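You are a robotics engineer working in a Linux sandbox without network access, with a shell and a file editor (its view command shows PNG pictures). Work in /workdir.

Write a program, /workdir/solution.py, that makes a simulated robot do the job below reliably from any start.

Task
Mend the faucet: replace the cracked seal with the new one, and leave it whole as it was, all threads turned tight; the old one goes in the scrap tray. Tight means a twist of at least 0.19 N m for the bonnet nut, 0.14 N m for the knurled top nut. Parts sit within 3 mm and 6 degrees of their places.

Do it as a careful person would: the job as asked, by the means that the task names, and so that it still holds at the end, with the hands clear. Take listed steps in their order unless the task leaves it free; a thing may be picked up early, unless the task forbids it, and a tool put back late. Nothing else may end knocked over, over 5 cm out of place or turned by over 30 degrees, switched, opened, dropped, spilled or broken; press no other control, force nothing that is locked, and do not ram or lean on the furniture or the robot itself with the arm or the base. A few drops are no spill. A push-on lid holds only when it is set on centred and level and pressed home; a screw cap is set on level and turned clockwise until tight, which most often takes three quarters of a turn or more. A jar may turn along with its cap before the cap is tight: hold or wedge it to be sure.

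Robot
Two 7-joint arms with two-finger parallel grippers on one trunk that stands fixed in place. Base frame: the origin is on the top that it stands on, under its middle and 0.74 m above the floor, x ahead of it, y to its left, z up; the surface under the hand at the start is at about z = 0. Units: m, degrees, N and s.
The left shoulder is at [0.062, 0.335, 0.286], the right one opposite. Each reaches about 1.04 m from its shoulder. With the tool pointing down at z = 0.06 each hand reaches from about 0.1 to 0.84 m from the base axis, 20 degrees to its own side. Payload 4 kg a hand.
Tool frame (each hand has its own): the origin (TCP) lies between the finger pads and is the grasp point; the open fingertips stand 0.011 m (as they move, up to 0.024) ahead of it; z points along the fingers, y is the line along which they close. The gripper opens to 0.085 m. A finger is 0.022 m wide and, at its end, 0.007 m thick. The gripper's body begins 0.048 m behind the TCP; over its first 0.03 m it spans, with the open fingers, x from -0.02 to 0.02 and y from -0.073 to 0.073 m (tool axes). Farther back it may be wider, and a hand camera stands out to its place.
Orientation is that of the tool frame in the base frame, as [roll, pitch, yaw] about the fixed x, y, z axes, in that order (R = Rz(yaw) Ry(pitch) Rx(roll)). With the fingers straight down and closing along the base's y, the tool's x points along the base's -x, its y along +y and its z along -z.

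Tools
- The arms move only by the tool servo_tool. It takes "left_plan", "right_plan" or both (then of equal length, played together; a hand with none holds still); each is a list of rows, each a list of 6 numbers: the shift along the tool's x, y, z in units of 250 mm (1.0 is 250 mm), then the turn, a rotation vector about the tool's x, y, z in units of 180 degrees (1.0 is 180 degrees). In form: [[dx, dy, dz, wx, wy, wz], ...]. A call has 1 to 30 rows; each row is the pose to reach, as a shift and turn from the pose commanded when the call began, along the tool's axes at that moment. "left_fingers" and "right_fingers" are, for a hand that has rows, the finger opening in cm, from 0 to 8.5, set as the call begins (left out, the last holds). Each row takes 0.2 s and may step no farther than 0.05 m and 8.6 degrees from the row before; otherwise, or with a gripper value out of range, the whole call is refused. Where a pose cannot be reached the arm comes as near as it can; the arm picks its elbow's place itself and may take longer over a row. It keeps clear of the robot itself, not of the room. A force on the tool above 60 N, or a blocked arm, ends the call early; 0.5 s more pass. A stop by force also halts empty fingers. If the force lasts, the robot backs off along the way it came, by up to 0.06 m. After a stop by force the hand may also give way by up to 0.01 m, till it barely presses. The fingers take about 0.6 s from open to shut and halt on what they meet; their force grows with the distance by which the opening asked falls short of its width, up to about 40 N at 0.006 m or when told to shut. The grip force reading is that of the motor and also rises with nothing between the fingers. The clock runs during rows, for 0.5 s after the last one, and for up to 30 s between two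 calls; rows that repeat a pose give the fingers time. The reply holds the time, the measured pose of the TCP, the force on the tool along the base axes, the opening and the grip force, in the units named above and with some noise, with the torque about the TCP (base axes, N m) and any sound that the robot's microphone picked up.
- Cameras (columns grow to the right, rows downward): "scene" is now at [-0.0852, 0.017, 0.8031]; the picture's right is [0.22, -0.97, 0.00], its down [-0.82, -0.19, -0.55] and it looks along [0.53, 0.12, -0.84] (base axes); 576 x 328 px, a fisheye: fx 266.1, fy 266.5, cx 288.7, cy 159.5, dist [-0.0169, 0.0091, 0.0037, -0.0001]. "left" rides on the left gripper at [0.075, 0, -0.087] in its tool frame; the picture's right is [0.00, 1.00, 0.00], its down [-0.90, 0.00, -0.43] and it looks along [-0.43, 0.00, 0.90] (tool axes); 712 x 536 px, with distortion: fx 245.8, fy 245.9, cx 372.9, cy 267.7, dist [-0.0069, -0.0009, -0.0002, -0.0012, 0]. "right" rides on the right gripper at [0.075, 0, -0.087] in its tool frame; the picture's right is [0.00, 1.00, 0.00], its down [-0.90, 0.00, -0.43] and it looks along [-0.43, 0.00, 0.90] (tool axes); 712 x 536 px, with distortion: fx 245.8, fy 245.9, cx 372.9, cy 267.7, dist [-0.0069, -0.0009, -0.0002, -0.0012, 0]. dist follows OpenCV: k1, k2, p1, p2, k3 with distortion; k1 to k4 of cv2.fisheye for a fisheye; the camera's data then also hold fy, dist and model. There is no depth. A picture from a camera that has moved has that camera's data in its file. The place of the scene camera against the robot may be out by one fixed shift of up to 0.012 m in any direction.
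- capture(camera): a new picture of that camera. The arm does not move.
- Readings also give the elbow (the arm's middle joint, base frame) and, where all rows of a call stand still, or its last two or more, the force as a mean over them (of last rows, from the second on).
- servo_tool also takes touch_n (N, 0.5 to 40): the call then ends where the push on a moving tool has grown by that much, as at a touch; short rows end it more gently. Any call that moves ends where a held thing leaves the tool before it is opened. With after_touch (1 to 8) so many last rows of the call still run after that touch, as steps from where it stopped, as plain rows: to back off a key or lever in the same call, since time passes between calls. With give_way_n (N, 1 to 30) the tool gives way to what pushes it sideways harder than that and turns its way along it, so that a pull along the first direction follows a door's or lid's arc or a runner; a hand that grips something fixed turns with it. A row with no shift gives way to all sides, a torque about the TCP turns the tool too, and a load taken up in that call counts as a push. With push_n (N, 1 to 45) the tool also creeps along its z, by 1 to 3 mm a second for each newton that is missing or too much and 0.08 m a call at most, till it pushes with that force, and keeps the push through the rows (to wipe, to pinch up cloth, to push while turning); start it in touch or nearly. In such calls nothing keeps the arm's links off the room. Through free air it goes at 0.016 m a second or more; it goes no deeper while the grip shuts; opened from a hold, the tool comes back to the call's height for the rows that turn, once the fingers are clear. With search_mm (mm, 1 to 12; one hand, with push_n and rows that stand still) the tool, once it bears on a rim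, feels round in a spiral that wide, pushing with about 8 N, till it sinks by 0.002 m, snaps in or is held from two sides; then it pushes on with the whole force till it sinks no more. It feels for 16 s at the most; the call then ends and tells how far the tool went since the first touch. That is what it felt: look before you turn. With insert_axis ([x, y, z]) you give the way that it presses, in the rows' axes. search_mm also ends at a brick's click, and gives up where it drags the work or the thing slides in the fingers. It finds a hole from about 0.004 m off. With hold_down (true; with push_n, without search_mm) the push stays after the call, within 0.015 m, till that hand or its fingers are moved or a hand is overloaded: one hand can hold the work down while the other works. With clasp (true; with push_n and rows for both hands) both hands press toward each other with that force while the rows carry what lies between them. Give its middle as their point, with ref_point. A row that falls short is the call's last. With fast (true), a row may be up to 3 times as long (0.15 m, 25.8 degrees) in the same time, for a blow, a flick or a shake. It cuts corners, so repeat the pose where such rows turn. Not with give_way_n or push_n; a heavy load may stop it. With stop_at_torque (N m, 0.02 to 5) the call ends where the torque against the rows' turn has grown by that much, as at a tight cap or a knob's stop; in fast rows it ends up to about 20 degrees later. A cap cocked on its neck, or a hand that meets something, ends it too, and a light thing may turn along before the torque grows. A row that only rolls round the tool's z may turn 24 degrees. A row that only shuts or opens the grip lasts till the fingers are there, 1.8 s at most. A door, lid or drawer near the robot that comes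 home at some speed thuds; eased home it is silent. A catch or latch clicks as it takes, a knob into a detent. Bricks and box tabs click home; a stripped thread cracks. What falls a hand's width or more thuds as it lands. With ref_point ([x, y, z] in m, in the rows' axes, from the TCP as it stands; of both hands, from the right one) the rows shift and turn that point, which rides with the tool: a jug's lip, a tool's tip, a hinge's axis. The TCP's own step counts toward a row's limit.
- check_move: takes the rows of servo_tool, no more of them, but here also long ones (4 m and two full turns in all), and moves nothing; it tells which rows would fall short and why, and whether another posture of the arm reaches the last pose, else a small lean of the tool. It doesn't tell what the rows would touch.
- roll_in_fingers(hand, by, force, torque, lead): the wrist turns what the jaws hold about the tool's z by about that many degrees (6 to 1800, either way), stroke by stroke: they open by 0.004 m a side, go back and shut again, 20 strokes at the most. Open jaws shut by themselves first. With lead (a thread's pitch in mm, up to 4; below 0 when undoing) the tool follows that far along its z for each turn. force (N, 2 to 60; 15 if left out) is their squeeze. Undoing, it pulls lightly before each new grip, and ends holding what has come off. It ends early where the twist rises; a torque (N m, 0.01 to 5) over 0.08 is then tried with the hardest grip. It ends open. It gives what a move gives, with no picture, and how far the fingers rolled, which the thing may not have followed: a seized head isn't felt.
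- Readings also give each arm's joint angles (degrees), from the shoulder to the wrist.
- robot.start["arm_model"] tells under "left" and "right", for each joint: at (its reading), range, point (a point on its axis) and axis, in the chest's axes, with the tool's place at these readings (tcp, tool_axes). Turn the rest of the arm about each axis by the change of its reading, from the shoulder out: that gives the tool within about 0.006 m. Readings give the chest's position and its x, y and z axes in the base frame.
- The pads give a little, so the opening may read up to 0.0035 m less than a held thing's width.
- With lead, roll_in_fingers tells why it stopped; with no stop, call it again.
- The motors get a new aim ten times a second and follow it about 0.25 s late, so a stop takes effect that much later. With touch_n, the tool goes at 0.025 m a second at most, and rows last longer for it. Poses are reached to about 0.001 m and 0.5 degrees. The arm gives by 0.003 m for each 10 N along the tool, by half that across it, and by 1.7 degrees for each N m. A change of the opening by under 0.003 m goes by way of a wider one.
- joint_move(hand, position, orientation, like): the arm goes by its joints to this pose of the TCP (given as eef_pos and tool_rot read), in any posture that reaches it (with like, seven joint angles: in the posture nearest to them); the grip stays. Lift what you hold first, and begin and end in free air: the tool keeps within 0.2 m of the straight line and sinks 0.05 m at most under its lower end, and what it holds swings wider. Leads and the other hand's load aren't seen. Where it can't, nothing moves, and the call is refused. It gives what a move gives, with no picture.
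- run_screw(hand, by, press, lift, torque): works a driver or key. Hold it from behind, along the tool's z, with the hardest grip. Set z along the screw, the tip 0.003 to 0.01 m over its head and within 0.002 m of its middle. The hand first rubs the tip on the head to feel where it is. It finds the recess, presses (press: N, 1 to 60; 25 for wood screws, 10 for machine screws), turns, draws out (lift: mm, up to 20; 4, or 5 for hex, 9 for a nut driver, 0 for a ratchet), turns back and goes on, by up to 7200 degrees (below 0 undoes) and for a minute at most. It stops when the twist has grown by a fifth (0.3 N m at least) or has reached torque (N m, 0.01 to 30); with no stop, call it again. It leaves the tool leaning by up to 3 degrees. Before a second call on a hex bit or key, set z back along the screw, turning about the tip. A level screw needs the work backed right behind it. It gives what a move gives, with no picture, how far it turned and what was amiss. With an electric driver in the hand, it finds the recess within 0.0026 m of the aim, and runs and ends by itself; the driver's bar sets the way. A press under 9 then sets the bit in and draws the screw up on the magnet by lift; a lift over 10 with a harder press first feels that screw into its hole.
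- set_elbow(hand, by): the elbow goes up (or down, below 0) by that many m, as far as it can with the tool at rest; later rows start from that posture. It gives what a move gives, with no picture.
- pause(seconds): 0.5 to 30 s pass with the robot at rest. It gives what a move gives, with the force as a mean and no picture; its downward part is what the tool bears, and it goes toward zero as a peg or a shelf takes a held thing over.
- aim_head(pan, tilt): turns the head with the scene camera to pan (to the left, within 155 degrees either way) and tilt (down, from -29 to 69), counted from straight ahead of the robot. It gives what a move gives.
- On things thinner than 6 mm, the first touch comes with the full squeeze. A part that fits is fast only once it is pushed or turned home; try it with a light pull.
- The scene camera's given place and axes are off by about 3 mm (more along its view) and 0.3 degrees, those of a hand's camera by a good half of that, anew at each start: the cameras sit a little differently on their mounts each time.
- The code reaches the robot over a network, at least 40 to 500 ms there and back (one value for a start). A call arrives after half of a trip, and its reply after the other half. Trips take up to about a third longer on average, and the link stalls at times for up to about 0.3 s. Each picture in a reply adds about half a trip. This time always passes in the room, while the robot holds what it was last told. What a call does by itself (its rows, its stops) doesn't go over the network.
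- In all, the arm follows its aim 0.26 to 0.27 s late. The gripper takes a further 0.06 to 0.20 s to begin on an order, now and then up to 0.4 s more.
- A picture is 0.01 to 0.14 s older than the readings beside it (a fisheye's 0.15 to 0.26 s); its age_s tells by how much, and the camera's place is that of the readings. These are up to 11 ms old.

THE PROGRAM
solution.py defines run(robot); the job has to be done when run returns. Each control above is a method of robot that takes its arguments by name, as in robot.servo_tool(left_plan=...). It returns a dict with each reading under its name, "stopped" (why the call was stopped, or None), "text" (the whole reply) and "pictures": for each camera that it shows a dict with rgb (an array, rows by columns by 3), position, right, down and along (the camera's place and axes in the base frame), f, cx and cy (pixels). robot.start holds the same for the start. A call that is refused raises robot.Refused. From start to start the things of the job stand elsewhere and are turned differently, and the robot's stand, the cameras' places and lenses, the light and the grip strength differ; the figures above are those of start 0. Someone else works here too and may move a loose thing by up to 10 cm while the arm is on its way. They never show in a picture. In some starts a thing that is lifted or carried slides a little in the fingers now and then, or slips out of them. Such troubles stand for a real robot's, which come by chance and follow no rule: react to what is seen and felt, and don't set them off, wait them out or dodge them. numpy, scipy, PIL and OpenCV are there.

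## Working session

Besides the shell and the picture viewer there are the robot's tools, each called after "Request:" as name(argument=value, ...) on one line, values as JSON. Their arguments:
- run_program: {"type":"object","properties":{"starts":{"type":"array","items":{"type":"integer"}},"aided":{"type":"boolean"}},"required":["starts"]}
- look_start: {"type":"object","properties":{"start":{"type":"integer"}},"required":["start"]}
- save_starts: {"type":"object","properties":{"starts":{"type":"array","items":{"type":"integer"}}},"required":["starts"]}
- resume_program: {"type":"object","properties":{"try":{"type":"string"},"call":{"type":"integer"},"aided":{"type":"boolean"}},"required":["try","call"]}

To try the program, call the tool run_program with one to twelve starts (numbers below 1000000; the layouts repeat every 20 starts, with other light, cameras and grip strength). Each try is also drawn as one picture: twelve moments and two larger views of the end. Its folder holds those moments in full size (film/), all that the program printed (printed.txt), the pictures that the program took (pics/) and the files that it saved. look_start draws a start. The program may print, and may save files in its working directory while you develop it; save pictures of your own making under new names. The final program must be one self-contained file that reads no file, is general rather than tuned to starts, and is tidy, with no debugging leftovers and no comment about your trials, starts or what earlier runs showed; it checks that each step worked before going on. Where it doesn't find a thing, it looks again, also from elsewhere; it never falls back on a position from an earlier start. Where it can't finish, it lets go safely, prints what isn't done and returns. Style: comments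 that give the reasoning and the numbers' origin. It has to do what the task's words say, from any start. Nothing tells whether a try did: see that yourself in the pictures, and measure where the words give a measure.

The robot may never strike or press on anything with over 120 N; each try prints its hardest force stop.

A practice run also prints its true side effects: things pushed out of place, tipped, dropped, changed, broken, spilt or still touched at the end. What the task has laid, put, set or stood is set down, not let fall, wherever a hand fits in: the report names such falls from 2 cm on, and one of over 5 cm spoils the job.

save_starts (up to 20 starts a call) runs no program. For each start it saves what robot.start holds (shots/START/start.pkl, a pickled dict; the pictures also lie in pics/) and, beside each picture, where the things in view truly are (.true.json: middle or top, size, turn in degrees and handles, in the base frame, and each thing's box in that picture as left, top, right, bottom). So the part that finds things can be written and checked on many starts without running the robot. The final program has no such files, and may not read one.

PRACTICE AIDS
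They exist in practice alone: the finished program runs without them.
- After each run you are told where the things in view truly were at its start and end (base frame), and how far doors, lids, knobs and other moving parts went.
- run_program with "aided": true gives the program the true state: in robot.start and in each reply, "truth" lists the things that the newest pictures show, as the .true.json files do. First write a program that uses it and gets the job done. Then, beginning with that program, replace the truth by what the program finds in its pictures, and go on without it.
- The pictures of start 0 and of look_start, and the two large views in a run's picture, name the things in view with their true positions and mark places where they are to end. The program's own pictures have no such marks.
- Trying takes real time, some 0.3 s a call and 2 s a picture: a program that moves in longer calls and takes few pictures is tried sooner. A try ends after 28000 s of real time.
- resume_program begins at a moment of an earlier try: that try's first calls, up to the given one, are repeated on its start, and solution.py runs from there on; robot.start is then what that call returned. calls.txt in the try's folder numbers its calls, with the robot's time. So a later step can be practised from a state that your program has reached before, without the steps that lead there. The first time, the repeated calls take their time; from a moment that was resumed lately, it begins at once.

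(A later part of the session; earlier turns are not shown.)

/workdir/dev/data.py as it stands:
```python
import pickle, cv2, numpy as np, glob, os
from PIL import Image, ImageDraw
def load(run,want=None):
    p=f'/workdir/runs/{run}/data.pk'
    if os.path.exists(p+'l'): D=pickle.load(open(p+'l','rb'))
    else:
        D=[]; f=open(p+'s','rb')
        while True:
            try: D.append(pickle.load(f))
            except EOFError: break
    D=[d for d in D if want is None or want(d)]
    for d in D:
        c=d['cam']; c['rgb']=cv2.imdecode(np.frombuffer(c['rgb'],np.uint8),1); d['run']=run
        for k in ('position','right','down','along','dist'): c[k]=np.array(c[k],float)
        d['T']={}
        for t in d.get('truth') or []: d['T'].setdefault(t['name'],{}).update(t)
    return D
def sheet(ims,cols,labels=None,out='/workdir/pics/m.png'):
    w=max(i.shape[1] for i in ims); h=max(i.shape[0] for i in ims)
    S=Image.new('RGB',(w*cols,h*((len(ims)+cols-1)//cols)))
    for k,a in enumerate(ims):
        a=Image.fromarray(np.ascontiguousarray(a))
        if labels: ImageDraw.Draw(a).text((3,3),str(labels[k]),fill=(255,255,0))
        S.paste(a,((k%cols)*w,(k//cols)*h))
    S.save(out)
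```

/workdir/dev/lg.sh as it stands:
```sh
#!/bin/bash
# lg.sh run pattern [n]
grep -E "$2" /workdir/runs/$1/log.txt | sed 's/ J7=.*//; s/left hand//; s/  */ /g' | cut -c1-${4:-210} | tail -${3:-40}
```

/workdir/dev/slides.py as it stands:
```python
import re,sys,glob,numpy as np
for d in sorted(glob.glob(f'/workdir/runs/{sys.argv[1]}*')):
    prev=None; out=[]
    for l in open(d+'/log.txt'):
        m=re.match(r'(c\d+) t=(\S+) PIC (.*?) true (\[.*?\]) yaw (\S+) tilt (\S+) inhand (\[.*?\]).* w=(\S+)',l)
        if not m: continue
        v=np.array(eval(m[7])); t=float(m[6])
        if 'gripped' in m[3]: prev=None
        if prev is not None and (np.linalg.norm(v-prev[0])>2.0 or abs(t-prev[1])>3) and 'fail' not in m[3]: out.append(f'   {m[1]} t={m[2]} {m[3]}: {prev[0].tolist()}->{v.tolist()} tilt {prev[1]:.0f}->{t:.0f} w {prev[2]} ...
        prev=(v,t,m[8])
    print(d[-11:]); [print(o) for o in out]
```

```bash
cd /workdir/runs; python3 /workdir/dev/slides.py 016 | grep -v 'over post spout.* 17->' | cut -c1-150; for n in 22 26 28 30 35; do echo == $n; grep -B5 EXC 016_start$n/log.txt | sed 's/ T=\[[^]]*\]//; s/ J7.*//' | cut -c1-190; grep -A14 EXC 016_start$n/log.txt | grep ' in ' | sed 's/.* in //' | tr '\n' ' '; echo; done
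```

```text
016_start22
   c706 t=491.7 lifted spout: [1.1, 0.1, 0.6]->[-13.1, -0.1, -43.4] tilt 17->17 w 0.0188->0.0
016_start26
   c51 t=144.5 drawn off top nut: [-0.1, -0.1, 0.5]->[-1.2, 0.3, -1.9] tilt 0->0 w 0.0237->0.0237
   c146 t=303.8 over spot bonnet nut: [0.7, 0.2, 0.5]->[1.2, 0.3, -1.9] tilt 0->0 w 0.0487->0.0487
016_start27
016_start28
   c74 t=162.3 over spot lever: [0.1, 0.2, -0.2]->[-0.0, 0.2, -3.3] tilt 1->4 w 0.0232->0.0232
   c273 t=421.6 lifted spout: [-0.5, -0.1, 0.8]->[14.6, 0.1, -42.1] tilt 17->17 w 0.0187->0.0001
016_start30
016_start31
   c254 t=445.2 at entry spout: [-4.8, -0.1, 7.1]->[-1.1, -0.7, 3.7] tilt 15->6 w 0.0191->0.0191
   c262 t=459.9 seated spout: [-1.1, -0.7, 3.7]->[0.8, 0.3, 0.5] tilt 6->1 w 0.0191->0.0191
016_start32
   c312 t=495.2 at entry spout: [-5.0, -0.5, 7.5]->[-0.3, 0.1, 2.5] tilt 17->5 w 0.0191->0.0191
   c332 t=524.4 seated spout: [-0.3, 0.1, 2.5]->[1.4, -0.2, 0.3] tilt 5->2 w 0.0191->0.0191
016_start34
   c126 t=295.2 drawn off bonnet nut: [0.2, -0.2, 0.5]->[1.1, -0.2, -1.4] tilt 0->0 w 0.0503->0.0485
   c260 t=467.5 seated spout: [-0.1, -0.5, 1.9]->[0.5, 0.4, -0.7] tilt 3->2 w 0.0188->0.0188
016_start35
   c125 t=203.9 over spot lever: [-0.4, 0.0, -0.5]->[0.1, 0.2, -3.6] tilt 2->6 w 0.0229->0.0229
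   c142 t=227.3 drawn off dome: [0.0, -0.3, -0.5]->[0.1, 0.1, -80.2] tilt 0->0 w 0.048->0.0434
016_start38
   c51 t=139.2 drawn off top nut: [0.0, -0.1, 0.5]->[-1.3, 0.2, -1.2] tilt 0->0 w 0.0238->0.0238
   c54 t=142.1 over spot top nut: [-1.3, 0.2, -1.2]->[-1.2, -0.2, 1.0] tilt 0->1 w 0.0238->0.0238
   c125 t=287.2 drawn off bonnet nut: [0.0, -0.1, 0.5]->[1.6, -0.5, 2.1] tilt 0->1 w 0.05->0.0484
   c256 t=442.2 at entry spout: [-5.2, 0.1, 7.0]->[-3.8, -0.1, 5.1] tilt 15->10 w 0.0187->0.0187
   c276 t=468.7 seated spout: [-3.8, -0.1, 5.1]->[0.1, 0.0, -0.4] tilt 10->3 w 0.0187->0.0187
016_start42
016_start43
   c338 t=572.3 seated spout: [-3.8, -0.3, 6.3]->[0.7, -0.1, 0.8] tilt 14->2 w 0.019->0.019
== 22
c699 t=484.5 PIC before spout true [0.23, -0.042, 0.027] yaw 15.0 tilt 17 | p=[0.2124, -0.0464, 0.1896] F=[0.1, 0.2, 1.0] w=0.0399
c701 t=486.3 PIC just over spout true [0.23, -0.042, 0.027] yaw 15.0 tilt 17 | p=[0.2128, -0.0462, 0.0601] F=[0.5, -0.2, 0.2] w=0.0399
c704 t=489.7 PIC gripped spout true [0.23, -0.041, 0.027] yaw 15.0 tilt 17 inhand [1.1, 0.1, 0.6] | p=[0.2123, -0.0456, 0.031] F=[-0.2, -0.4, 0.3] w=0.0188
c706 t=491.7 PIC lifted spout true [0.231, -0.041, 0.027] yaw 15.0 tilt 17 inhand [-13.1, -0.1, -43.4] | p=[0.2131, -0.0459, 0.0772] F=[1.0, 0.0, 0.1] w=0.0
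c707 !! servo_tool stopped in row 1 (left hand): the held thing left the tool; the commanded pose is now the measured one
c707 t=492.6 EXC Traceback (most recent call last):
run mend spout_to_post carry check_hold 
== 26
c177 !! check_move every row is in reach
c178 !! check_move every row is in reach
c180 t=340.9 PIC before spout true [0.531, 0.11, 0.053] yaw -180.0 tilt 2 | p=[0.5435, 0.1102, 0.1903] F=[-0.2, -0.1, -0.1] w=0.0399
c182 t=342.7 PIC just over spout true [0.531, 0.11, 0.053] yaw -180.0 tilt 2 | p=[0.5443, 0.1123, 0.0776] F=[-0.7, -0.2, -0.1] w=0.0399
c185 t=346.1 PIC gripped spout true [0.531, 0.111, 0.054] yaw 179.0 tilt 2 inhand [-1.2, 0.1, 1.0] | p=[0.5442, 0.1109, 0.0469] F=[-1.2, -2.6, -0.1] w=0.0187
c186 t=350.1 EXC Traceback (most recent call last):
run mend spout_to_peg draw_off lower 
== 28
c266 t=414.8 PIC before spout true [0.64, 0.131, 0.027] yaw 106.0 tilt 17 | p=[0.6435, 0.121, 0.1877] F=[-1.1, 0.6, -0.9] w=0.0397
c268 t=416.5 PIC just over spout true [0.64, 0.131, 0.027] yaw 106.0 tilt 17 | p=[0.6414, 0.1209, 0.0568] F=[0.3, -0.3, -0.1] w=0.0397
c271 t=419.7 PIC gripped spout true [0.641, 0.131, 0.027] yaw 105.0 tilt 17 inhand [-0.5, -0.1, 0.8] | p=[0.6439, 0.1195, 0.0281] F=[-0.6, -0.2, 0.9] w=0.0187
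c273 t=421.6 PIC lifted spout true [0.641, 0.132, 0.027] yaw 105.0 tilt 17 inhand [14.6, 0.1, -42.1] | p=[0.6445, 0.1192, 0.0735] F=[-0.3, -0.2, 0.3] w=0.0001
c274 !! servo_tool stopped in row 1 (left hand): the held thing left the tool; the commanded pose is now the measured one
c274 t=422.5 EXC Traceback (most recent call last):
run mend spout_to_post carry check_hold 
== 30
c202 t=342.7 PIC over peg spout true [0.592, 0.125, 0.194] yaw 105.0 tilt 3 inhand [-1.5, 0.1, -1.5] | p=[0.5953, 0.113, 0.1895] F=[0.7, -0.3, -1.7] w=0.0191
c208 t=351.3 PIC after spout true [0.591, 0.132, 0.027] yaw 105.0 tilt 17 | p=[0.5952, 0.1157, 0.19] F=[-0.3, -1.0, 0.1] w=0.0399
c209 !! check_move every row is in reach
c211 t=357.3 PIC before cracked seal true [0.5, 0.06, 0.014] yaw -180.0 tilt 0 | p=[0.4985, 0.0645, 0.1905] F=[-0.3, 0.9, 0.2] w=0.0642
c215 t=362.3 PIC gripped on cracked seal true [0.5, 0.06, 0.014] yaw -180.0 tilt 0 inhand [0.2, -0.1, 0.0] | p=[0.499, 0.0645, 0.0347] F=[-0.6, 0.6, -0.1] w=0.0465
c216 t=365.1 EXC Traceback (most recent call last):
run mend take_off draw_off lower 
== 35
c145 !! check_move left hand would fall short: row 5, 6 (row 5: joint 6, 7 at its end (1 is at the shoulder); short by 0.002 m and 43.0 degrees; another posture of the arm reaches the last p
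c146 !! check_move left hand would fall short: row 5, 6 (row 5: joint 6, 7 at its end (1 is at the shoulder); short by 0.001 m and 38.0 degrees; another posture of the arm reaches the last p
c147 !! check_move left hand would fall short: row 5, 6, 7 (row 5: joint 6, 7 at its end (1 is at the shoulder); short by 0.001 m and 31.0 degrees; another posture of the arm reaches the las
c148 !! check_move every row is in reach
c149 !! servo_tool stopped in row 1 (left hand): the held thing left the tool; the commanded pose is now the measured one
c149 t=229.9 EXC Traceback (most recent call last):
run mend park set_down carry 
```

```bash
cd /workdir/runs; for n in 26 30; do tail -4 016_start$n/log.txt | cut -c1-210; done; /workdir/dev/lg.sh 016_start35 'dome' 5; for n in 31 32 38 43 34 27 42; do echo $n; /workdir/dev/lg.sh 016_start$n 'PIC (gripped|lifted|over post|at tip) spout' 4 | sed 's/ | p=/ /; s/ w=.*//'; done
```

```text
 | p=[0.5464, 0.1088, 0.1169] F=[-2.1, 1.6, 2.3] T=[0.02, 0.0, -0.01] w=0.0 J7=-88.7 el=0.6285
c187 t=350.1 PIC fail spout true [0.528, 0.108, 0.082] yaw -178.0 tilt 34 inhand [4.5, 0.5, -41.3] | p=[0.5464, 0.1088, 0.1169] F=[-2.1, 1.6, 2.3] T=[0.02, 0.0, -0.01] w=0.0 J7=-88.7 el=0.6285
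c188 t=350.1 PIC fail spout true [0.528, 0.108, 0.082] yaw -178.0 tilt 34 inhand [4.5, 0.5, -41.3] | p=[0.5464, 0.1088, 0.1169] F=[-0.9, 0.6, 2.4] T=[0.01, 0.05, -0.03] w=0.0 J7=-88.7 el=0.6285
c189 t=350.1 PIC fail   | p=[0.5464, 0.1088, 0.1169] F=[-0.1, 0.2, 2.2] T=[0.03, 0.0, 0.02] w=0.0 J7=-88.7 el=0.6285
 | p=[0.4969, 0.0644, 0.0685] F=[-2.9, 0.6, -0.9] T=[0.03, 0.0, -0.05] w=0.0395 J7=-38.9 el=0.5812
c217 t=365.1 PIC fail cracked seal true [0.5, 0.06, 0.041] yaw 180.0 tilt 8 inhand [1.0, 2.0, -6.7] | p=[0.4969, 0.0644, 0.0685] F=[-2.9, 0.6, -0.9] T=[0.03, 0.0, -0.05] w=0.0395 J7=-38.9 el=0.5812
c218 t=365.1 PIC fail cracked seal true [0.5, 0.06, 0.041] yaw 180.0 tilt 8 inhand [0.9, 2.0, -6.8] | p=[0.4968, 0.0645, 0.0685] F=[-4.3, 0.6, 0.1] T=[0.06, 0.07, -0.13] w=0.0395 J7=-38.0 el=0.5812
c219 t=365.1 PIC fail   | p=[0.4968, 0.0645, 0.0685] F=[-4.1, 0.9, 0.2] T=[0.05, 0.04, -0.09] w=0.0395 J7=-37.9 el=0.5812
c135 t=218.8 PIC before dome true [0.65, 0.06, 0.094] yaw -180.0 tilt 0 | p=[0.65, 0.0596, 0.1911] F=[-0.2, -0.3, 0.0] T=[0.01, -0.05, 0.04] w=0.064
c139 t=224.3 PIC gripped on dome true [0.65, 0.06, 0.094] yaw -180.0 tilt 0 inhand [0.0, -0.3, -0.5] | p=[0.6503, 0.0591, 0.1098] F=[0.6, -0.7, 0.7] T=[-0.03, 0.0, -0.02] w=0.048
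c142 t=227.3 PIC drawn off dome true [0.65, 0.06, 0.094] yaw 179.0 tilt 0 inhand [0.1, 0.1, -80.2] | p=[0.6499, 0.059, 0.1895] F=[0.0, 0.3, 0.2] T=[-0.02, -0.02, 0.0] w=0.0434
c150 t=229.9 PIC fail dome true [0.65, 0.06, 0.094] yaw 179.0 tilt 0 inhand [1.1, 0.1, -79.7] | p=[0.6501, 0.0599, 0.189] F=[0.7, -0.9, 0.1] T=[-0.01, 0.02, -0.03] w=0.0
c151 t=229.9 PIC fail dome true [0.65, 0.06, 0.094] yaw 179.0 tilt 0 inhand [0.0, -0.0, -80.2] | p=[0.65, 0.0588, 0.1895] F=[0.9, 1.1, -0.2] T=[-0.04, -0.01, -0.02] w=0.0
31
c245 t=431.8 PIC gripped spout true [0.541, 0.131, 0.027] yaw 105.0 tilt 17 inhand [0.0, 0.3, 0.7] [0.5442, 0.1199, 0.028] F=[0.2, 0.2, 0.5] T=[-0.09, 0.0, 0.03]
c247 t=433.9 PIC lifted spout true [0.541, 0.131, 0.071] yaw 105.0 tilt 17 inhand [0.2, -0.3, 0.6] [0.5437, 0.1196, 0.0721] F=[-0.3, 0.3, -1.7] T=[-0.08, -0.02, -0.02]
c250 t=440.3 PIC over post spout true [0.386, 0.058, 0.199] yaw -177.0 tilt 15 inhand [-4.8, -0.4, 6.7] [0.3925, 0.0578, 0.1904] F=[-0.4, -0.2, -1.5] T=[0.02, 0.01, 0.0]
c252 t=442.0 PIC at tip spout true [0.385, 0.058, 0.177] yaw -177.0 tilt 15 inhand [-4.8, -0.1, 7.1] [0.3915, 0.0581, 0.168] F=[-0.5, -0.1, -2.9] T=[-0.02, -0.01, 0.0]
32
c303 t=480.9 PIC gripped spout true [0.641, 0.131, 0.027] yaw 105.0 tilt 17 inhand [0.0, -0.0, 0.5] [0.644, 0.1197, 0.0304] F=[-0.2, 0.2, 1.5] T=[-0.12, -0.01, 0.01]
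c305 t=483.2 PIC lifted spout true [0.64, 0.131, 0.07] yaw 105.0 tilt 17 inhand [-0.6, -0.1, 0.6] [0.6428, 0.1202, 0.0731] F=[0.0, 0.4, -1.4] T=[-0.05, 0.03, -0.03]
c308 t=490.0 PIC over post spout true [0.487, 0.056, 0.198] yaw -177.0 tilt 17 inhand [-5.3, -0.1, 8.1] [0.4939, 0.0561, 0.1902] F=[-0.4, -0.3, -1.8] T=[0.05, -0.04, 0.0]
c310 t=491.7 PIC at tip spout true [0.487, 0.058, 0.178] yaw -177.0 tilt 17 inhand [-5.0, -0.5, 7.5] [0.4941, 0.0577, 0.1707] F=[0.2, 0.2, -2.2] T=[0.02, -0.03, -0.02]
38
c247 t=430.0 PIC gripped spout true [0.691, 0.18, 0.027] yaw 105.0 tilt 17 inhand [-0.9, 0.4, 0.2] [0.6943, 0.1693, 0.0281] F=[0.7, 0.0, 0.9] T=[-0.04, -0.01, -0.02]
c249 t=431.9 PIC lifted spout true [0.692, 0.181, 0.072] yaw 105.0 tilt 17 inhand [-1.6, -0.1, 0.3] [0.6946, 0.1708, 0.0728] F=[0.1, 0.3, -0.5] T=[-0.03, 0.0, -0.03]
c252 t=438.1 PIC over post spout true [0.536, 0.109, 0.198] yaw -177.0 tilt 15 inhand [-5.6, -0.1, 6.8] [0.5423, 0.1092, 0.1892] F=[0.2, -0.5, -1.8] T=[0.01, -0.01, 0.02]
c254 t=439.4 PIC at tip spout true [0.537, 0.108, 0.178] yaw -177.0 tilt 15 inhand [-5.2, 0.1, 7.0] [0.5437, 0.1083, 0.1689] F=[-0.2, 0.7, -2.1] T=[-0.01, -0.03, 0.03]
43
c322 t=544.1 PIC gripped spout true [0.741, 0.132, 0.027] yaw 105.0 tilt 17 inhand [0.9, -0.1, 0.8] [0.7441, 0.12, 0.0284] F=[0.7, 1.0, 0.3] T=[-0.09, 0.0, 0.01]
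c324 t=546.2 PIC lifted spout true [0.742, 0.131, 0.073] yaw 105.0 tilt 17 inhand [0.7, -0.8, 0.8] [0.7444, 0.119, 0.0743] F=[-0.5, 0.6, -3.4] T=[-0.01, -0.03, 0.0]
c327 t=552.4 PIC over post spout true [0.586, 0.057, 0.199] yaw -177.0 tilt 15 inhand [-4.2, -0.6, 6.8] [0.5932, 0.0567, 0.1906] F=[-0.5, -0.5, -1.8] T=[0.0, -0.01, -0.02]
c329 t=553.9 PIC at tip spout true [0.585, 0.058, 0.177] yaw -177.0 tilt 15 inhand [-3.4, -0.6, 7.5] [0.593, 0.0577, 0.1679] F=[-0.9, -0.3, -2.3] T=[0.02, -0.02, -0.02]
34
c243 t=441.8 PIC gripped spout true [0.641, 0.181, 0.027] yaw 105.0 tilt 17 inhand [0.0, -0.2, 0.7] [0.6437, 0.1701, 0.0282] F=[0.6, -0.3, 0.3] T=[0.19, 0.03, -0.04]
c245 t=443.9 PIC lifted spout true [0.641, 0.181, 0.072] yaw 105.0 tilt 17 inhand [-0.4, -0.6, 0.9] [0.6432, 0.1703, 0.0729] F=[0.8, 0.4, -1.6] T=[-0.04, 0.0, -0.02]
c248 t=450.4 PIC over post spout true [0.481, 0.107, 0.193] yaw -178.0 tilt 3 inhand [-0.2, 0.1, 1.0] [0.4918, 0.1075, 0.1904] F=[0.0, 0.1, -2.6] T=[0.01, 0.0, -0.05]
c250 t=452.0 PIC at tip spout true [0.482, 0.107, 0.171] yaw -178.0 tilt 3 inhand [-0.8, 0.1, 1.6] [0.4922, 0.1074, 0.1678] F=[-0.2, -0.2, -2.8] T=[-0.02, -0.04, -0.01]
27
c242 t=503.4 PIC gripped spout true [0.692, 0.131, 0.027] yaw 105.0 tilt 17 inhand [-0.7, -0.3, 0.6] [0.6949, 0.1191, 0.0281] F=[-0.2, 1.0, 1.8] T=[-0.19, -0.06, 0.01]
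c244 t=505.8 PIC lifted spout true [0.69, 0.132, 0.071] yaw 105.0 tilt 17 inhand [-0.5, 0.1, 0.3] [0.6933, 0.1201, 0.0724] F=[-0.6, -0.1, -2.4] T=[-0.01, 0.0, 0.01]
c247 t=513.1 PIC over post spout true [0.532, 0.057, 0.192] yaw -178.0 tilt 0 inhand [-0.4, 0.3, 0.0] [0.5443, 0.0577, 0.1899] F=[0.0, 0.7, -1.7] T=[0.0, -0.05, -0.01]
c249 t=515.0 PIC at tip spout true [0.532, 0.059, 0.171] yaw -178.0 tilt 0 inhand [-0.6, -0.1, 1.0] [0.5441, 0.0593, 0.1679] F=[0.1, 0.9, -2.5] T=[0.02, -0.03, -0.01]
42
c735 t=482.0 PIC gripped spout true [0.231, -0.042, 0.027] yaw 15.0 tilt 17 inhand [0.3, -0.1, 0.6] [0.2134, -0.0469, 0.0322] F=[-0.1, -0.2, 1.0] T=[0.02, -0.29, 0.01]
c737 t=483.9 PIC lifted spout true [0.23, -0.042, 0.072] yaw 15.0 tilt 17 inhand [0.3, 0.4, 0.9] [0.2122, -0.0464, 0.0769] F=[0.7, 0.2, -1.6] T=[-0.02, 0.03, -0.04]
c740 t=488.7 PIC over post spout true [0.158, 0.119, 0.191] yaw 92.0 tilt 1 inhand [-0.2, 0.2, 1.3] [0.1585, 0.0995, 0.1898] F=[-0.2, -0.3, -1.7] T=[-0.05, 0.0, -0.03]
c742 t=490.1 PIC at tip spout true [0.157, 0.119, 0.17] yaw 92.0 tilt 1 inhand [-0.0, -0.4, 1.0] [0.158, 0.0997, 0.1691] F=[0.6, -0.7, -2.2] T=[-0.01, -0.02, 0.0]
```

```bash
cd /workdir; python3 -c "
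import sys; sys.path.insert(0,'dev')
from data import *
ims=[];L=[]
for n,k in ((26,(-4,-3)),(30,(-4,-3)),(35,(-5,-4)),(28,(-5,-4))):
    D=load(f'016_start{n}')
    for i in k: d=D[i]; ims.append(d['cam']['rgb'][60:460,130:610]);L.append((n,d['tag']))
D=load('016_start32',lambda d:d['part']=='spout' and d['tag'] in ('gripped','lifted','over post','at tip'))
for d in D[-4:]: ims.append(d['cam']['rgb'][60:460,130:610]);L.append((32,d['tag']))
sheet(ims,4,L)
"
```

```text
(no output)
```

View /workdir/pics/m.png

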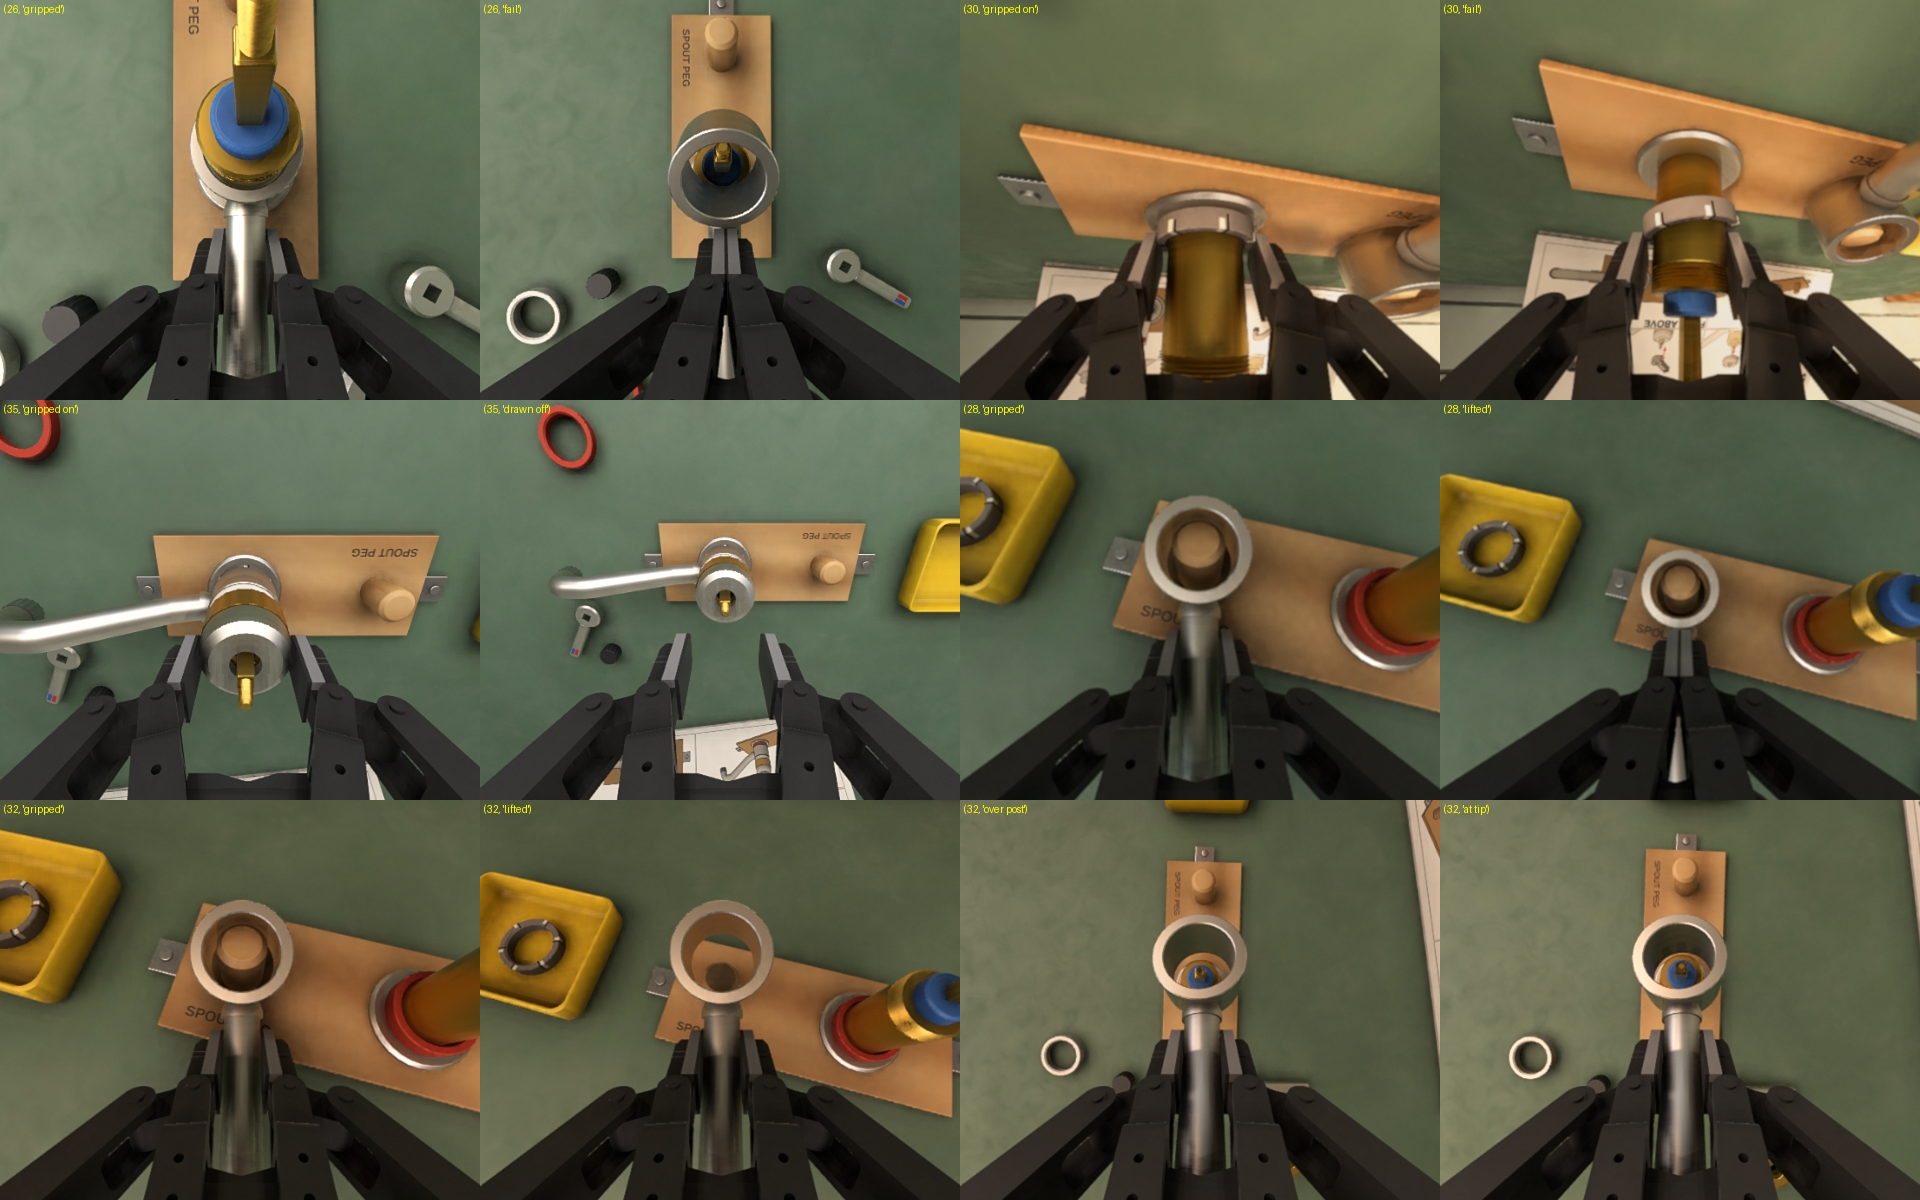

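```bash
cd /workdir/runs; f(){ sed 's/^c[0-9]* t=//; s/ | p=/ /; s/PIC //; s/ J7.*//' | cut -c1-200; }; grep -A42 'at entry bonnet' 016_start27/log.txt | grep -v '^  ' | f | head -14; echo; grep -A12 'at entry bonnet' 016_start42/log.txt | f; echo;  grep -A22 'at entry bonnet' 016_start43/log.txt | f | cut -c1-150
```

```text
594.4 at entry bonnet nut true [0.6, 0.061, 0.095] yaw -18.0 tilt 0 inhand [0.0, 0.2, 0.2] [0.6003, 0.0607, 0.1064] F=[-0.4, -0.2, -2.2] T=[-0.02, -0.02, 0.05] w=0.0499
598.8 tap bonnet nut 0.0000 0.0000 foot [0.6009 0.0599 0.0737] [0.6013, 0.0598, 0.0993] F=[-0.5, 0.5, -0.1] T=[0.06, 0.0, 0.0] w=0.0499
598.8 seated bonnet nut true [0.6, 0.06, 0.088] yaw -15.0 tilt 0 inhand [-0.9, -0.2, 0.3] [0.6013, 0.0598, 0.0993] F=[-0.5, 0.5, -0.1] T=[0.06, 0.0, 0.0] w=0.0499
606.0 first stroke None [0.5997, 0.0616, 0.0983] F=[-3.1, 1.9, 0.5] T=[0.0, -0.03, 0.09] w=0.0499
607.6 pull dz 0.0000 F [-2.8  2.3 -5.4] [0.5997, 0.0616, 0.0983] F=[-2.8, 2.3, -5.4] T=[-0.02, -0.07, 0.04] w=0.0499
c315 !! servo_tool left hand out of reach, approached as far as the arm can: row 19 (row 19: joint 3, 7 at its end (1 is at the shoulder); short by 0.003 m and 17.0 degrees)
621.4 stroke 0 out of reach [0.6007, 0.06, 0.0956] F=[1.9, 1.2, 0.5] T=[-0.13, -0.06, -0.04] w=0.0484
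c316 !! servo_tool left hand out of reach, approached as far as the arm can: row 1 (row 1: joint 3, 7 at its end (1 is at the shoulder); short by 0.001 m and 3.0 degrees)
622.4 twist 0.0 [0.6006, 0.0598, 0.0956] F=[4.1, 4.3, -0.1] T=[-0.42, 0.04, 0.0] w=0.0484
c317 !! servo_tool left hand out of reach, approached as far as the arm can: row 1 (row 1: joint 3, 7 at its end (1 is at the shoulder); short by 0.001 m and 3.0 degrees)
623.3 twist 0.02 [0.6005, 0.0598, 0.0955] F=[5.1, 4.9, 0.1] T=[-0.72, 0.2, 0.02] w=0.0484
c318 !! servo_tool left hand out of reach, approached as far as the arm can: row 1 (row 1: joint 3, 7 at its end (1 is at the shoulder); short by 0.001 m and 3.0 degrees)
624.4 twist 0.02 [0.6004, 0.0597, 0.0953] F=[3.9, 7.6, 0.9] T=[-0.81, 0.09, 0.02] w=0.0484
c319 !! servo_tool left hand out of reach, approached as far as the arm can: row 1 (row 1: joint 3, 7 at its end (1 is at the shoulder); short by 0.001 m and 3.0 degrees)

559.8 at entry bonnet nut true [0.161, 0.05, 0.095] yaw -61.0 tilt 0 inhand [-0.8, -0.3, 0.5] [0.1616, 0.0494, 0.1053] F=[0.0, 0.1, -1.0] T=[0.02, 0.01, -0.02] w=0.0497
563.3 tap bonnet nut 0.0000 0.0000 foot [0.16   0.05   0.0739] [0.1599, 0.0499, 0.0987] F=[0.7, -0.5, 0.1] T=[-0.01, 0.03, -0.01] w=0.0497
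563.3 seated bonnet nut true [0.16, 0.05, 0.088] yaw -61.0 tilt 0 inhand [-0.0, 0.1, 0.1] [0.1599, 0.0499, 0.0987] F=[0.7, -0.5, 0.1] T=[-0.01, 0.03, -0.01] w=0.0497
570.1 first stroke None [0.1601, 0.0506, 0.0976] F=[-3.1, -0.2, 0.8] T=[0.1, 0.01, 0.05] w=0.0497
571.5 pull dz 0.0000 F [ -2.7  -3.4 -10.3] [0.1601, 0.0506, 0.0976] F=[-2.7, -3.4, -10.3] T=[0.01, 0.05, 0.02] w=0.0497
c809 !! servo_tool left hand out of reach, approached as far as the arm can: row 19 (row 19: joint 3, 7 at its end (1 is at the shoulder); short by 0.001 m and 20.0 degrees)
583.7 stroke 0 out of reach [0.16, 0.0502, 0.0967] F=[2.5, 0.8, 0.0] T=[-0.16, 0.22, -0.05] w=0.0491
585.1 twist 0.04 [0.1597, 0.0503, 0.0965] F=[6.2, 4.2, 0.5] T=[-0.22, 0.19, 0.04] w=0.0491
c811 !! servo_tool left hand out of reach, approached as far as the arm can: row 1 (row 1: joint 3, 7 at its end (1 is at the shoulder); short by 0.002 m and 5.0 degrees)
585.9 twist -0.05 [0.1596, 0.0503, 0.0965] F=[5.4, 4.2, 1.3] T=[-0.11, 0.1, -0.05] w=0.0491
587.3 twist -0.03 [0.1587, 0.051, 0.0962] F=[11.2, 5.7, 0.3] T=[-0.46, 0.56, -0.03] w=0.0491
c813 !! servo_tool left hand out of reach, approached as far as the arm can: row 1 (row 1: joint 3, 7 at its end (1 is at the shoulder); short by 0.002 m and 5.0 degrees)
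588.1 twist 0.1 [0.1586, 0.0511, 0.0962] F=[10.9, 6.3, 0.3] T=[-0.38, 0.3, 0.1] w=0.0491

630.9 at entry bonnet nut true [0.65, 0.06, 0.095] yaw -74.0 tilt 0 inhand [0.3, -0.0, -0.1] [0.6488, 0.0604, 0.1066] F=[-0.6, 0.3, -1.1] T=[0.01, 0.0
635.1 tap bonnet nut 0.0000 0.0000 foot [0.6495 0.0603 0.0735] [0.6486, 0.0606, 0.099] F=[0.5, -0.3, -0.6] T=[0.01, -0.03, 0.03] w=0.0498
635.1 seated bonnet nut true [0.65, 0.06, 0.088] yaw -73.0 tilt 0 inhand [0.6, -0.2, 0.5] [0.6486, 0.0606, 0.099] F=[0.5, -0.3, -0.6] T=[0.01, -0.03, 
642.0 first stroke None [0.6506, 0.0589, 0.0979] F=[-3.5, -0.6, 1.3] T=[0.01, 0.0, 0.07] w=0.0498
643.4 pull dz 0.0001 F [  1.5  -0.6 -10.3] [0.6506, 0.0589, 0.098] F=[1.5, -0.6, -10.3] T=[0.01, -0.07, -0.07] w=0.0498
657.0 stroke 0 None [0.6502, 0.0601, 0.0969] F=[0.0, -1.6, 0.2] T=[0.19, -0.11, -0.03] w=0.0483
671.4 stroke 1 None [0.6503, 0.0601, 0.0949] F=[-0.2, 0.6, 1.0] T=[-0.23, 0.08, 0.01] w=0.0498
686.2 stroke 2 None [0.6503, 0.0602, 0.0933] F=[-0.7, -5.3, -0.4] T=[0.68, -0.3, -0.06] w=0.0486
700.7 stroke 3 None [0.6505, 0.0599, 0.0923] F=[2.1, 0.1, 2.1] T=[-0.17, 0.15, 0.04] w=0.05
716.8 stroke 4 None [0.6502, 0.0601, 0.09] F=[0.4, 0.0, 0.5] T=[0.06, -0.04, -0.01] w=0.0484
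c406 !! servo_tool stopped in row 5 (left hand): the torque grew by the amount asked; the commanded pose is now the measured one
726.3 stroke 5 stopped in row 5 (left hand): the torque grew by the amount asked; the commanded pose is now the measured one [0.6497, 0.0607, 0.0901] 
727.8 twist 0.13 [0.6497, 0.0607, 0.0901] F=[0.0, -0.9, 0.3] T=[0.01, -0.03, 0.13] w=0.0497
729.2 twist 0.22 [0.6498, 0.0608, 0.0901] F=[0.4, 0.0, 0.3] T=[0.01, 0.01, 0.22] w=0.0497
730.7 twist 0.3 [0.6498, 0.0608, 0.09] F=[0.2, -0.4, -0.2] T=[0.01, 0.0, 0.3] w=0.0497
732.2 twist 0.3 [0.6498, 0.0608, 0.09] F=[0.1, -0.2, 0.6] T=[-0.02, 0.0, 0.3] w=0.0497
733.6 twist 0.37 [0.6499, 0.0608, 0.09] F=[-0.4, 0.4, 0.6] T=[0.0, 0.0, 0.37] w=0.0497
735.1 twist 0.44 [0.6499, 0.0609, 0.09] F=[1.1, -1.2, -0.6] T=[0.01, -0.04, 0.44] w=0.0497
737.8 after bonnet nut true [0.65, 0.06, 0.079] yaw -74.0 tilt 0 [0.6481, 0.0595, 0.1901] F=[-0.3, 0.7, 0.1] T=[-0.01, -0.01, -0.02] w=0.0593
c416 !! check_move every row is in reach
740.2 high over dome true [0.531, 0.21, 0.009] yaw 180.0 tilt 0 [0.5315, 0.2091, 0.1891] F=[-0.3, -0.1, 0.1] T=[0.01, -0.01, 0.0] w=0.0639
741.9 locate dome true [0.531, 0.21, 0.009] yaw 180.0 tilt 0 [0.5308, 0.2096, 0.0852] F=[0.8, 0.2, -0.6] T=[0.02, 0.03, 0.0] w=0.0639
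743.4 just over dome true [0.531, 0.21, 0.009] yaw 180.0 tilt 0 [0.531, 0.2092, 0.0464] F=[0.3, -0.4, 0.5] T=[0.04, 0.01, 0.0] w=0.0639
```

```bash
cd /workdir/runs; f(){ sed 's/^c[0-9]* t=//; s/ | p=/ /; s/PIC //; s/ J7.*//' | cut -c1-170; }; grep -B6 'EXC' 016_start31/log.txt | f; echo; grep -A60 'after bonnet' 016_start43/log.txt | grep -v check_move | grep -v 'high over\|locate\|just over\|over post\|at tip' | f; grep check_move 016_start42/log.txt | sed 's/^c[0-9]* //; s/row [0-9, ]*//g; s/short by [^;)]*//' | sort | uniq -c | sort -rn | head
```

```text
641.5 tap dome 0.0000 0.0000 foot [0.4494 0.06   0.0867] [0.4494, 0.0606, 0.1111] F=[0.9, -0.1, -0.6] T=[-0.03, 0.0, 0.02] w=0.0479
641.5 seated dome true [0.45, 0.06, 0.095] yaw 179.0 tilt 0 inhand [-0.0, 0.6, -0.2] [0.4494, 0.0606, 0.1111] F=[0.9, -0.1, -0.6] T=[-0.03, 0.0, 0.02] w=0.0479
644.2 after dome true [0.45, 0.06, 0.094] yaw 179.0 tilt 0 [0.4498, 0.0605, 0.1898] F=[0.5, 0.3, -0.6] T=[0.0, -0.01, 0.0] w=0.057
c365 !! check_move left hand would fall short: row 4, 5, 6 (row 4: joint 6, 7 at its end (1 is at the shoulder); short by 0.001 m and 66.0 degrees; another posture of the
c366 !! check_move left hand would fall short: row 4, 5, 6 (row 4: joint 6, 7 at its end (1 is at the shoulder); short by 0.001 m and 66.0 degrees; another posture of the
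c367 !! check_move left hand would fall short: row 4, 5, 6 (row 4: joint 6, 7 at its end (1 is at the shoulder); short by 0.001 m and 66.0 degrees; another posture of the
644.2 EXC Traceback (most recent call last):

737.8 after bonnet nut true [0.65, 0.06, 0.079] yaw -74.0 tilt 0 [0.6481, 0.0595, 0.1901] F=[-0.3, 0.7, 0.1] T=[-0.01, -0.01, -0.02] w=0.0593
747.3 gripped dome true [0.531, 0.21, 0.009] yaw 180.0 tilt 0 inhand [-0.4, -0.0, 0.5] [0.5311, 0.2089, 0.0253] F=[-0.4, -0.7, -0.5] T=[0.0, 0.03, 0.02] w=0.0481
748.6 lifted dome true [0.531, 0.208, 0.049] yaw 180.0 tilt 0 inhand [-0.2, 0.4, 0.7] [0.5307, 0.2071, 0.0651] F=[0.7, -1.2, -1.2] T=[0.03, -0.02, -0.01] w=0.0481
756.2 at entry dome true [0.648, 0.058, 0.108] yaw 180.0 tilt 0 inhand [0.3, -0.4, 0.7] [0.6484, 0.0576, 0.1241] F=[0.5, -0.4, -0.5] T=[0.0, 0.01, 0.02] w=0.0481
759.7 tap dome 0.0000 0.0000 foot [0.6509 0.0579 0.0923] [0.6509, 0.0572, 0.1176] F=[-0.5, 0.3, -0.5] T=[0.03, 0.02, -0.04] w=0.0481
762.9 tap dome -0.0014 0.0000 foot [0.6503 0.0599 0.0869] [0.6503, 0.0592, 0.1122] F=[-2.8, 0.7, 0.4] T=[0.04, 0.04, 0.02] w=0.0481
762.9 seated dome true [0.65, 0.06, 0.096] yaw 179.0 tilt 2 inhand [-0.1, -0.3, 0.6] [0.6503, 0.0592, 0.1122] F=[-2.8, 0.7, 0.4] T=[0.04, 0.04, 0.02] w=0.0481
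765.5 after dome true [0.65, 0.06, 0.094] yaw -180.0 tilt 0 [0.6512, 0.0585, 0.1905] F=[0.7, 0.0, -0.4] T=[-0.01, 0.02, 0.0] w=0.0567
774.0 gripped lever true [0.485, 0.146, 0.008] yaw 30.0 tilt 3 inhand [-0.6, -0.1, -0.5] [0.5005, 0.1191, 0.0265] F=[-0.5, 0.8, 0.5] T=[0.05, -0.01, -0.01] w=0.0231
775.3 lifted lever true [0.484, 0.146, 0.048] yaw 30.0 tilt 3 inhand [-0.1, 0.3, -1.2] [0.4989, 0.1194, 0.0672] F=[-0.1, -0.6, -0.8] T=[0.0, 0.02, 0.01] w=0.0231
785.5 at entry lever true [0.652, 0.03, 0.127] yaw -178.0 tilt 3 inhand [-0.0, 0.4, -0.7] [0.6514, 0.0604, 0.1458] F=[-1.2, -0.1, 0.4] T=[0.01, 0.01, 0.01] w=0.0231
789.0 tap lever 0.0000 0.0000 foot [0.6497 0.0605 0.1102] [0.6496, 0.0609, 0.1367] F=[2.1, -1.3, 1.8] T=[-0.02, -0.03, 0.02] w=0.0231
790.1 slide lever foot [0.6497 0.0604 0.1084] [0.6495, 0.0608, 0.1349] F=[2.3, -0.8, 1.1] T=[-0.04, -0.06, 0.0] w=0.0231
792.0 slide lever foot [0.6498 0.0602 0.103 ] [0.6497, 0.0606, 0.1295] F=[-0.2, 0.3, 5.8] T=[-0.02, 0.05, 0.0] w=0.0231
792.0 seated lever true [0.651, 0.03, 0.11] yaw -178.0 tilt 3 inhand [-0.2, -0.3, -1.5] [0.6497, 0.0606, 0.1295] F=[-0.2, 0.3, 5.8] T=[-0.02, 0.05, 0.0] w=0.0231
795.1 after lever true [0.65, 0.03, 0.11] yaw -179.0 tilt 4 [0.6492, 0.0594, 0.1907] F=[0.1, -0.4, -0.7] T=[-0.03, 0.01, 0.02] w=0.0335
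806.2 gripped top nut true [0.56, 0.15, 0.009] yaw -133.0 tilt 0 inhand [-0.8, -0.4, 0.5] [0.56, 0.149, 0.0275] F=[-0.9, 0.1, 0.3] T=[-0.02, 0.03, 0.0] w=0.0235
807.5 lifted top nut true [0.559, 0.15, 0.048] yaw -133.0 tilt 0 inhand [-0.7, -0.3, -0.1] [0.5589, 0.1492, 0.0671] F=[0.1, -0.1, -0.1] T=[-0.01, -0.01, 0.01] w=0.0235
816.2 at entry top nut true [0.649, 0.06, 0.142] yaw -32.0 tilt 0 inhand [-0.6, -0.2, 0.4] [0.6496, 0.06, 0.1606] F=[0.1, 0.1, 0.6] T=[0.0, 0.01, -0.01] w=0.0235
820.1 tap top nut 0.0000 0.0000 foot [0.6503 0.0602 0.1263] [0.6503, 0.0602, 0.1538] F=[-0.3, -0.6, 0.8] T=[-0.05, 0.02, 0.05] w=0.0235
820.1 seated top nut true [0.65, 0.06, 0.135] yaw -32.0 tilt 0 inhand [-0.2, -0.2, 0.2] [0.6503, 0.0602, 0.1538] F=[-0.3, -0.6, 0.8] T=[-0.05, 0.02, 0.05] w=0.0235
827.0 first stroke None [0.6497, 0.0606, 0.153] F=[1.5, 0.6, 1.0] T=[0.0, 0.03, 0.0] w=0.0235
828.5 pull dz 0.0000 F [ 1.5 -0.2 -9.8] [0.6497, 0.0606, 0.153] F=[1.5, -0.2, -9.8] T=[-0.03, -0.01, -0.02] w=0.0235
842.6 stroke 0 None [0.6505, 0.06, 0.151] F=[2.9, -0.5, 0.5] T=[-0.21, 0.02, 0.03] w=0.0235
857.6 stroke 1 None [0.65, 0.0602, 0.1507] F=[-0.1, -0.3, -0.5] T=[0.02, -0.01, 0.05] w=0.0238
872.4 stroke 2 None [0.6499, 0.0603, 0.1496] F=[0.3, -1.0, -0.4] T=[0.02, 0.0, 0.02] w=0.0242
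887.5 stroke 3 None [0.6503, 0.0602, 0.1485] F=[-0.8, 0.3, 0.6] T=[0.02, 0.02, -0.01] w=0.0233
902.3 stroke 4 None [0.6499, 0.0603, 0.1472] F=[0.2, -1.1, -0.9] T=[-0.02, 0.03, -0.03] w=0.0243
c507 !! servo_tool stopped in row 6 (left hand): the torque grew by the amount asked; the commanded pose is now the measured one
911.9 stroke 5 stopped in row 6 (left hand): the torque grew by the amount asked; the commanded pose is now the measured one [0.6497, 0.0608, 0.1473] F=[-0.3, -1.8, 1.4] 
913.4 twist 0.2 [0.6497, 0.0608, 0.1473] F=[-1.3, 0.7, 1.2] T=[-0.07, 0.07, 0.2] w=0.0236
914.9 twist 0.13 [0.6497, 0.0608, 0.1473] F=[1.0, 2.7, -0.4] T=[-0.1, 0.12, 0.13] w=0.0236
916.3 twist 0.21 [0.6498, 0.0608, 0.1472] F=[-2.1, 1.6, 0.3] T=[-0.08, 0.25, 0.21] w=0.0236
917.8 twist 0.38 [0.6499, 0.0605, 0.1473] F=[-2.3, 0.3, -0.2] T=[0.02, 0.12, 0.38] w=0.0236
920.1 after top nut true [0.65, 0.06, 0.129] yaw -33.0 tilt 0 [0.652, 0.0614, 0.1905] F=[-0.7, -0.4, 0.6] T=[-0.01, 0.01, 0.02] w=0.0333
921.8 end   [0.6494, 0.1611, 0.2791] F=[-0.6, -0.2, 0.2] T=[0.02, -0.02, -0.01] w=0.0846
    492 !! check_move left hand would fall short: (: the arm would meet the robot's body; ; another posture of the arm reaches the last pose)
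     16 !! check_move every is in reach
      7 !! check_move left hand would fall short: (: the arm would meet the other arm; ; another posture of the arm reaches the last pose)
      1 !! check_move left hand would fall short: (: the arm would meet the robot's body; ; no clear posture reaches the last pose from here; it does with the tool turned by [-13.0, 7.0, 0.0] degrees about the base axes)
      1 !! check_move left hand would fall short: (: the arm would meet the robot's body; ; no clear posture reaches the last pose from here; it does with the tool turned by [-11.0, 11.0, 0.0] degrees about the base axes)
```

```bash
cd /workdir; grep -c MOVED runs/016*/log.txt | tr '\n' ' '; grep -h MOVED runs/016*/log.txt | cut -c1-120; python3 -c "
import sys; sys.path.insert(0,'dev')
from data import *
D=load('015_start22',lambda d:d['tag']=='fail')
for n in ('swivel spout','faucet lever','knurled top nut','scrap tray'): print(D[0]['T'].get(n))
print({k:v for k,v in D[0]['cam'].items() if k!='rgb'})
ims=[];L=[]
for r in ('016_start43','016_start31','016_start34'):
  D=load(r,lambda d:d['tag']=='locate')
  seen=set()
  for d in D:
    if d['part'] in seen: continue
    seen.add(d['part']); ims.append(cv2.resize(d['cam']['rgb'][190:370,283:463],None,fx=1.7,fy=1.7,interpolation=cv2.INTER_CUBIC));L.append((r[-2:],d['part']))
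sheet(ims,6,L)
"; grep -n 'check_move' runs/016_start42/log.txt | awk -F: '{print $1}' | awk 'NR==1{s=$1;p=$1;next} $1!=p+1{if(p-s>8)print s,p; s=$1} {p=$1} END{print s,p}'; grep -n 'PIC' runs/016_start42/log.txt | awk -F: '$1>38 && $1<600' | cut -c1-70 | sed -n '1,12p'
```

```text
runs/016_start22/log.txt:0 runs/016_start26/log.txt:0 runs/016_start27/log.txt:0 runs/016_start28/log.txt:0 runs/016_start30/log.txt:0 runs/016_start31/log.txt:0 runs/016_start32/log.txt:0 runs/016_start34/log.txt:1 runs/016_start35/log.txt:0 runs/016_start38/log.txt:0 runs/016_start42/log.txt:0 runs/016_start43/log.txt:1 c281 t=490.8 MOVED glide ring [0.38511208 0.03444831 0.        ] -> [0.313 0.028 0.   ] | p=[0.3834, 0.0348, 0.0839] F=[
c234 t=431.6 MOVED cracked seal [ 0.43990153 -0.01539291  0.        ] -> [ 0.377 -0.028  0.   ] | p=[0.4385, -0.0147, 0.
{'name': 'swivel spout', 'centre': [0.099, 0.103, 0.018], 'size': [0.185, 0.049, 0.073], 'yaw': 69.0, 'tilt': 91, 'foot_top_z': [-0.017, 0.052]}
{'name': 'faucet lever', 'centre': [0.294, -0.112, 0.008], 'size': [0.023, 0.084, 0.017], 'yaw': 150.0, 'tilt': 3, 'foot_top_z': [-0.003, 0.018]}
{'name': 'knurled top nut', 'centre': [0.25, -0.101, 0.009], 'size': [0.024, 0.024, 0.017], 'yaw': 170.0, 'tilt': 0, 'foot_top_z': [0.0, 0.017]}
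{'name': 'scrap tray', 'top': [0.16, -0.22, 0.004], 'size': [0.12, 0.1, 0.026], 'yaw': 90.0, 'centre': [0.16, -0.22, 0.013], 'tilt': 0, 'foot_top_z': [0.0, 0.026]}
{'position': array([0.2139, 0.0272, 0.278 ]), 'right': array([ 0.995 , -0.0994,  0.0019]), 'down': array([-0.0907, -0.9006,  0.4251]), 'along': array([-0.0405, -0.4231, -0.9052]), 'f': 245.8, 'cx': 372.9, 'cy': 267.7, 'fy': 245.9, 'dist': array([-0.0069, -0.0009, -0.0002, -0.0012,  0.    ]), 'model': 'radial', 'age_s': 0.033}
37 529
537 546
610 610
530:c621 t=357.2 PIC over spot bonnet nut true [0.357, 0.288, 0.176] y
531:c623 t=359.0 PIC near spot bonnet nut true [0.356, 0.289, 0.036] y
532:c628 t=364.5 PIC parked bonnet nut true [0.356, 0.289, 0.014] yaw 
534:c632 t=370.9 PIC before glide ring true [0.16, 0.05, 0.059] yaw 10
535:c636 t=375.8 PIC gripped on glide ring true [0.16, 0.05, 0.06] yaw
536:c639 t=379.1 PIC drawn off glide ring true [0.16, 0.052, 0.168] ya
547:c651 t=383.7 PIC over spot glide ring true [0.354, -0.147, 0.168] 
548:c653 t=385.4 PIC near spot glide ring true [0.355, -0.147, 0.03] y
549:c658 t=391.1 PIC parked glide ring true [0.355, -0.145, 0.006] yaw
552:c663 t=397.6 PIC before spout true [0.16, 0.119, 0.053] yaw 90.0 t
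553:c665 t=400.2 PIC just over spout true [0.16, 0.119, 0.053] yaw 90.
554:c668 t=403.6 PIC gripped spout true [0.16, 0.119, 0.053] yaw 90.0 
```

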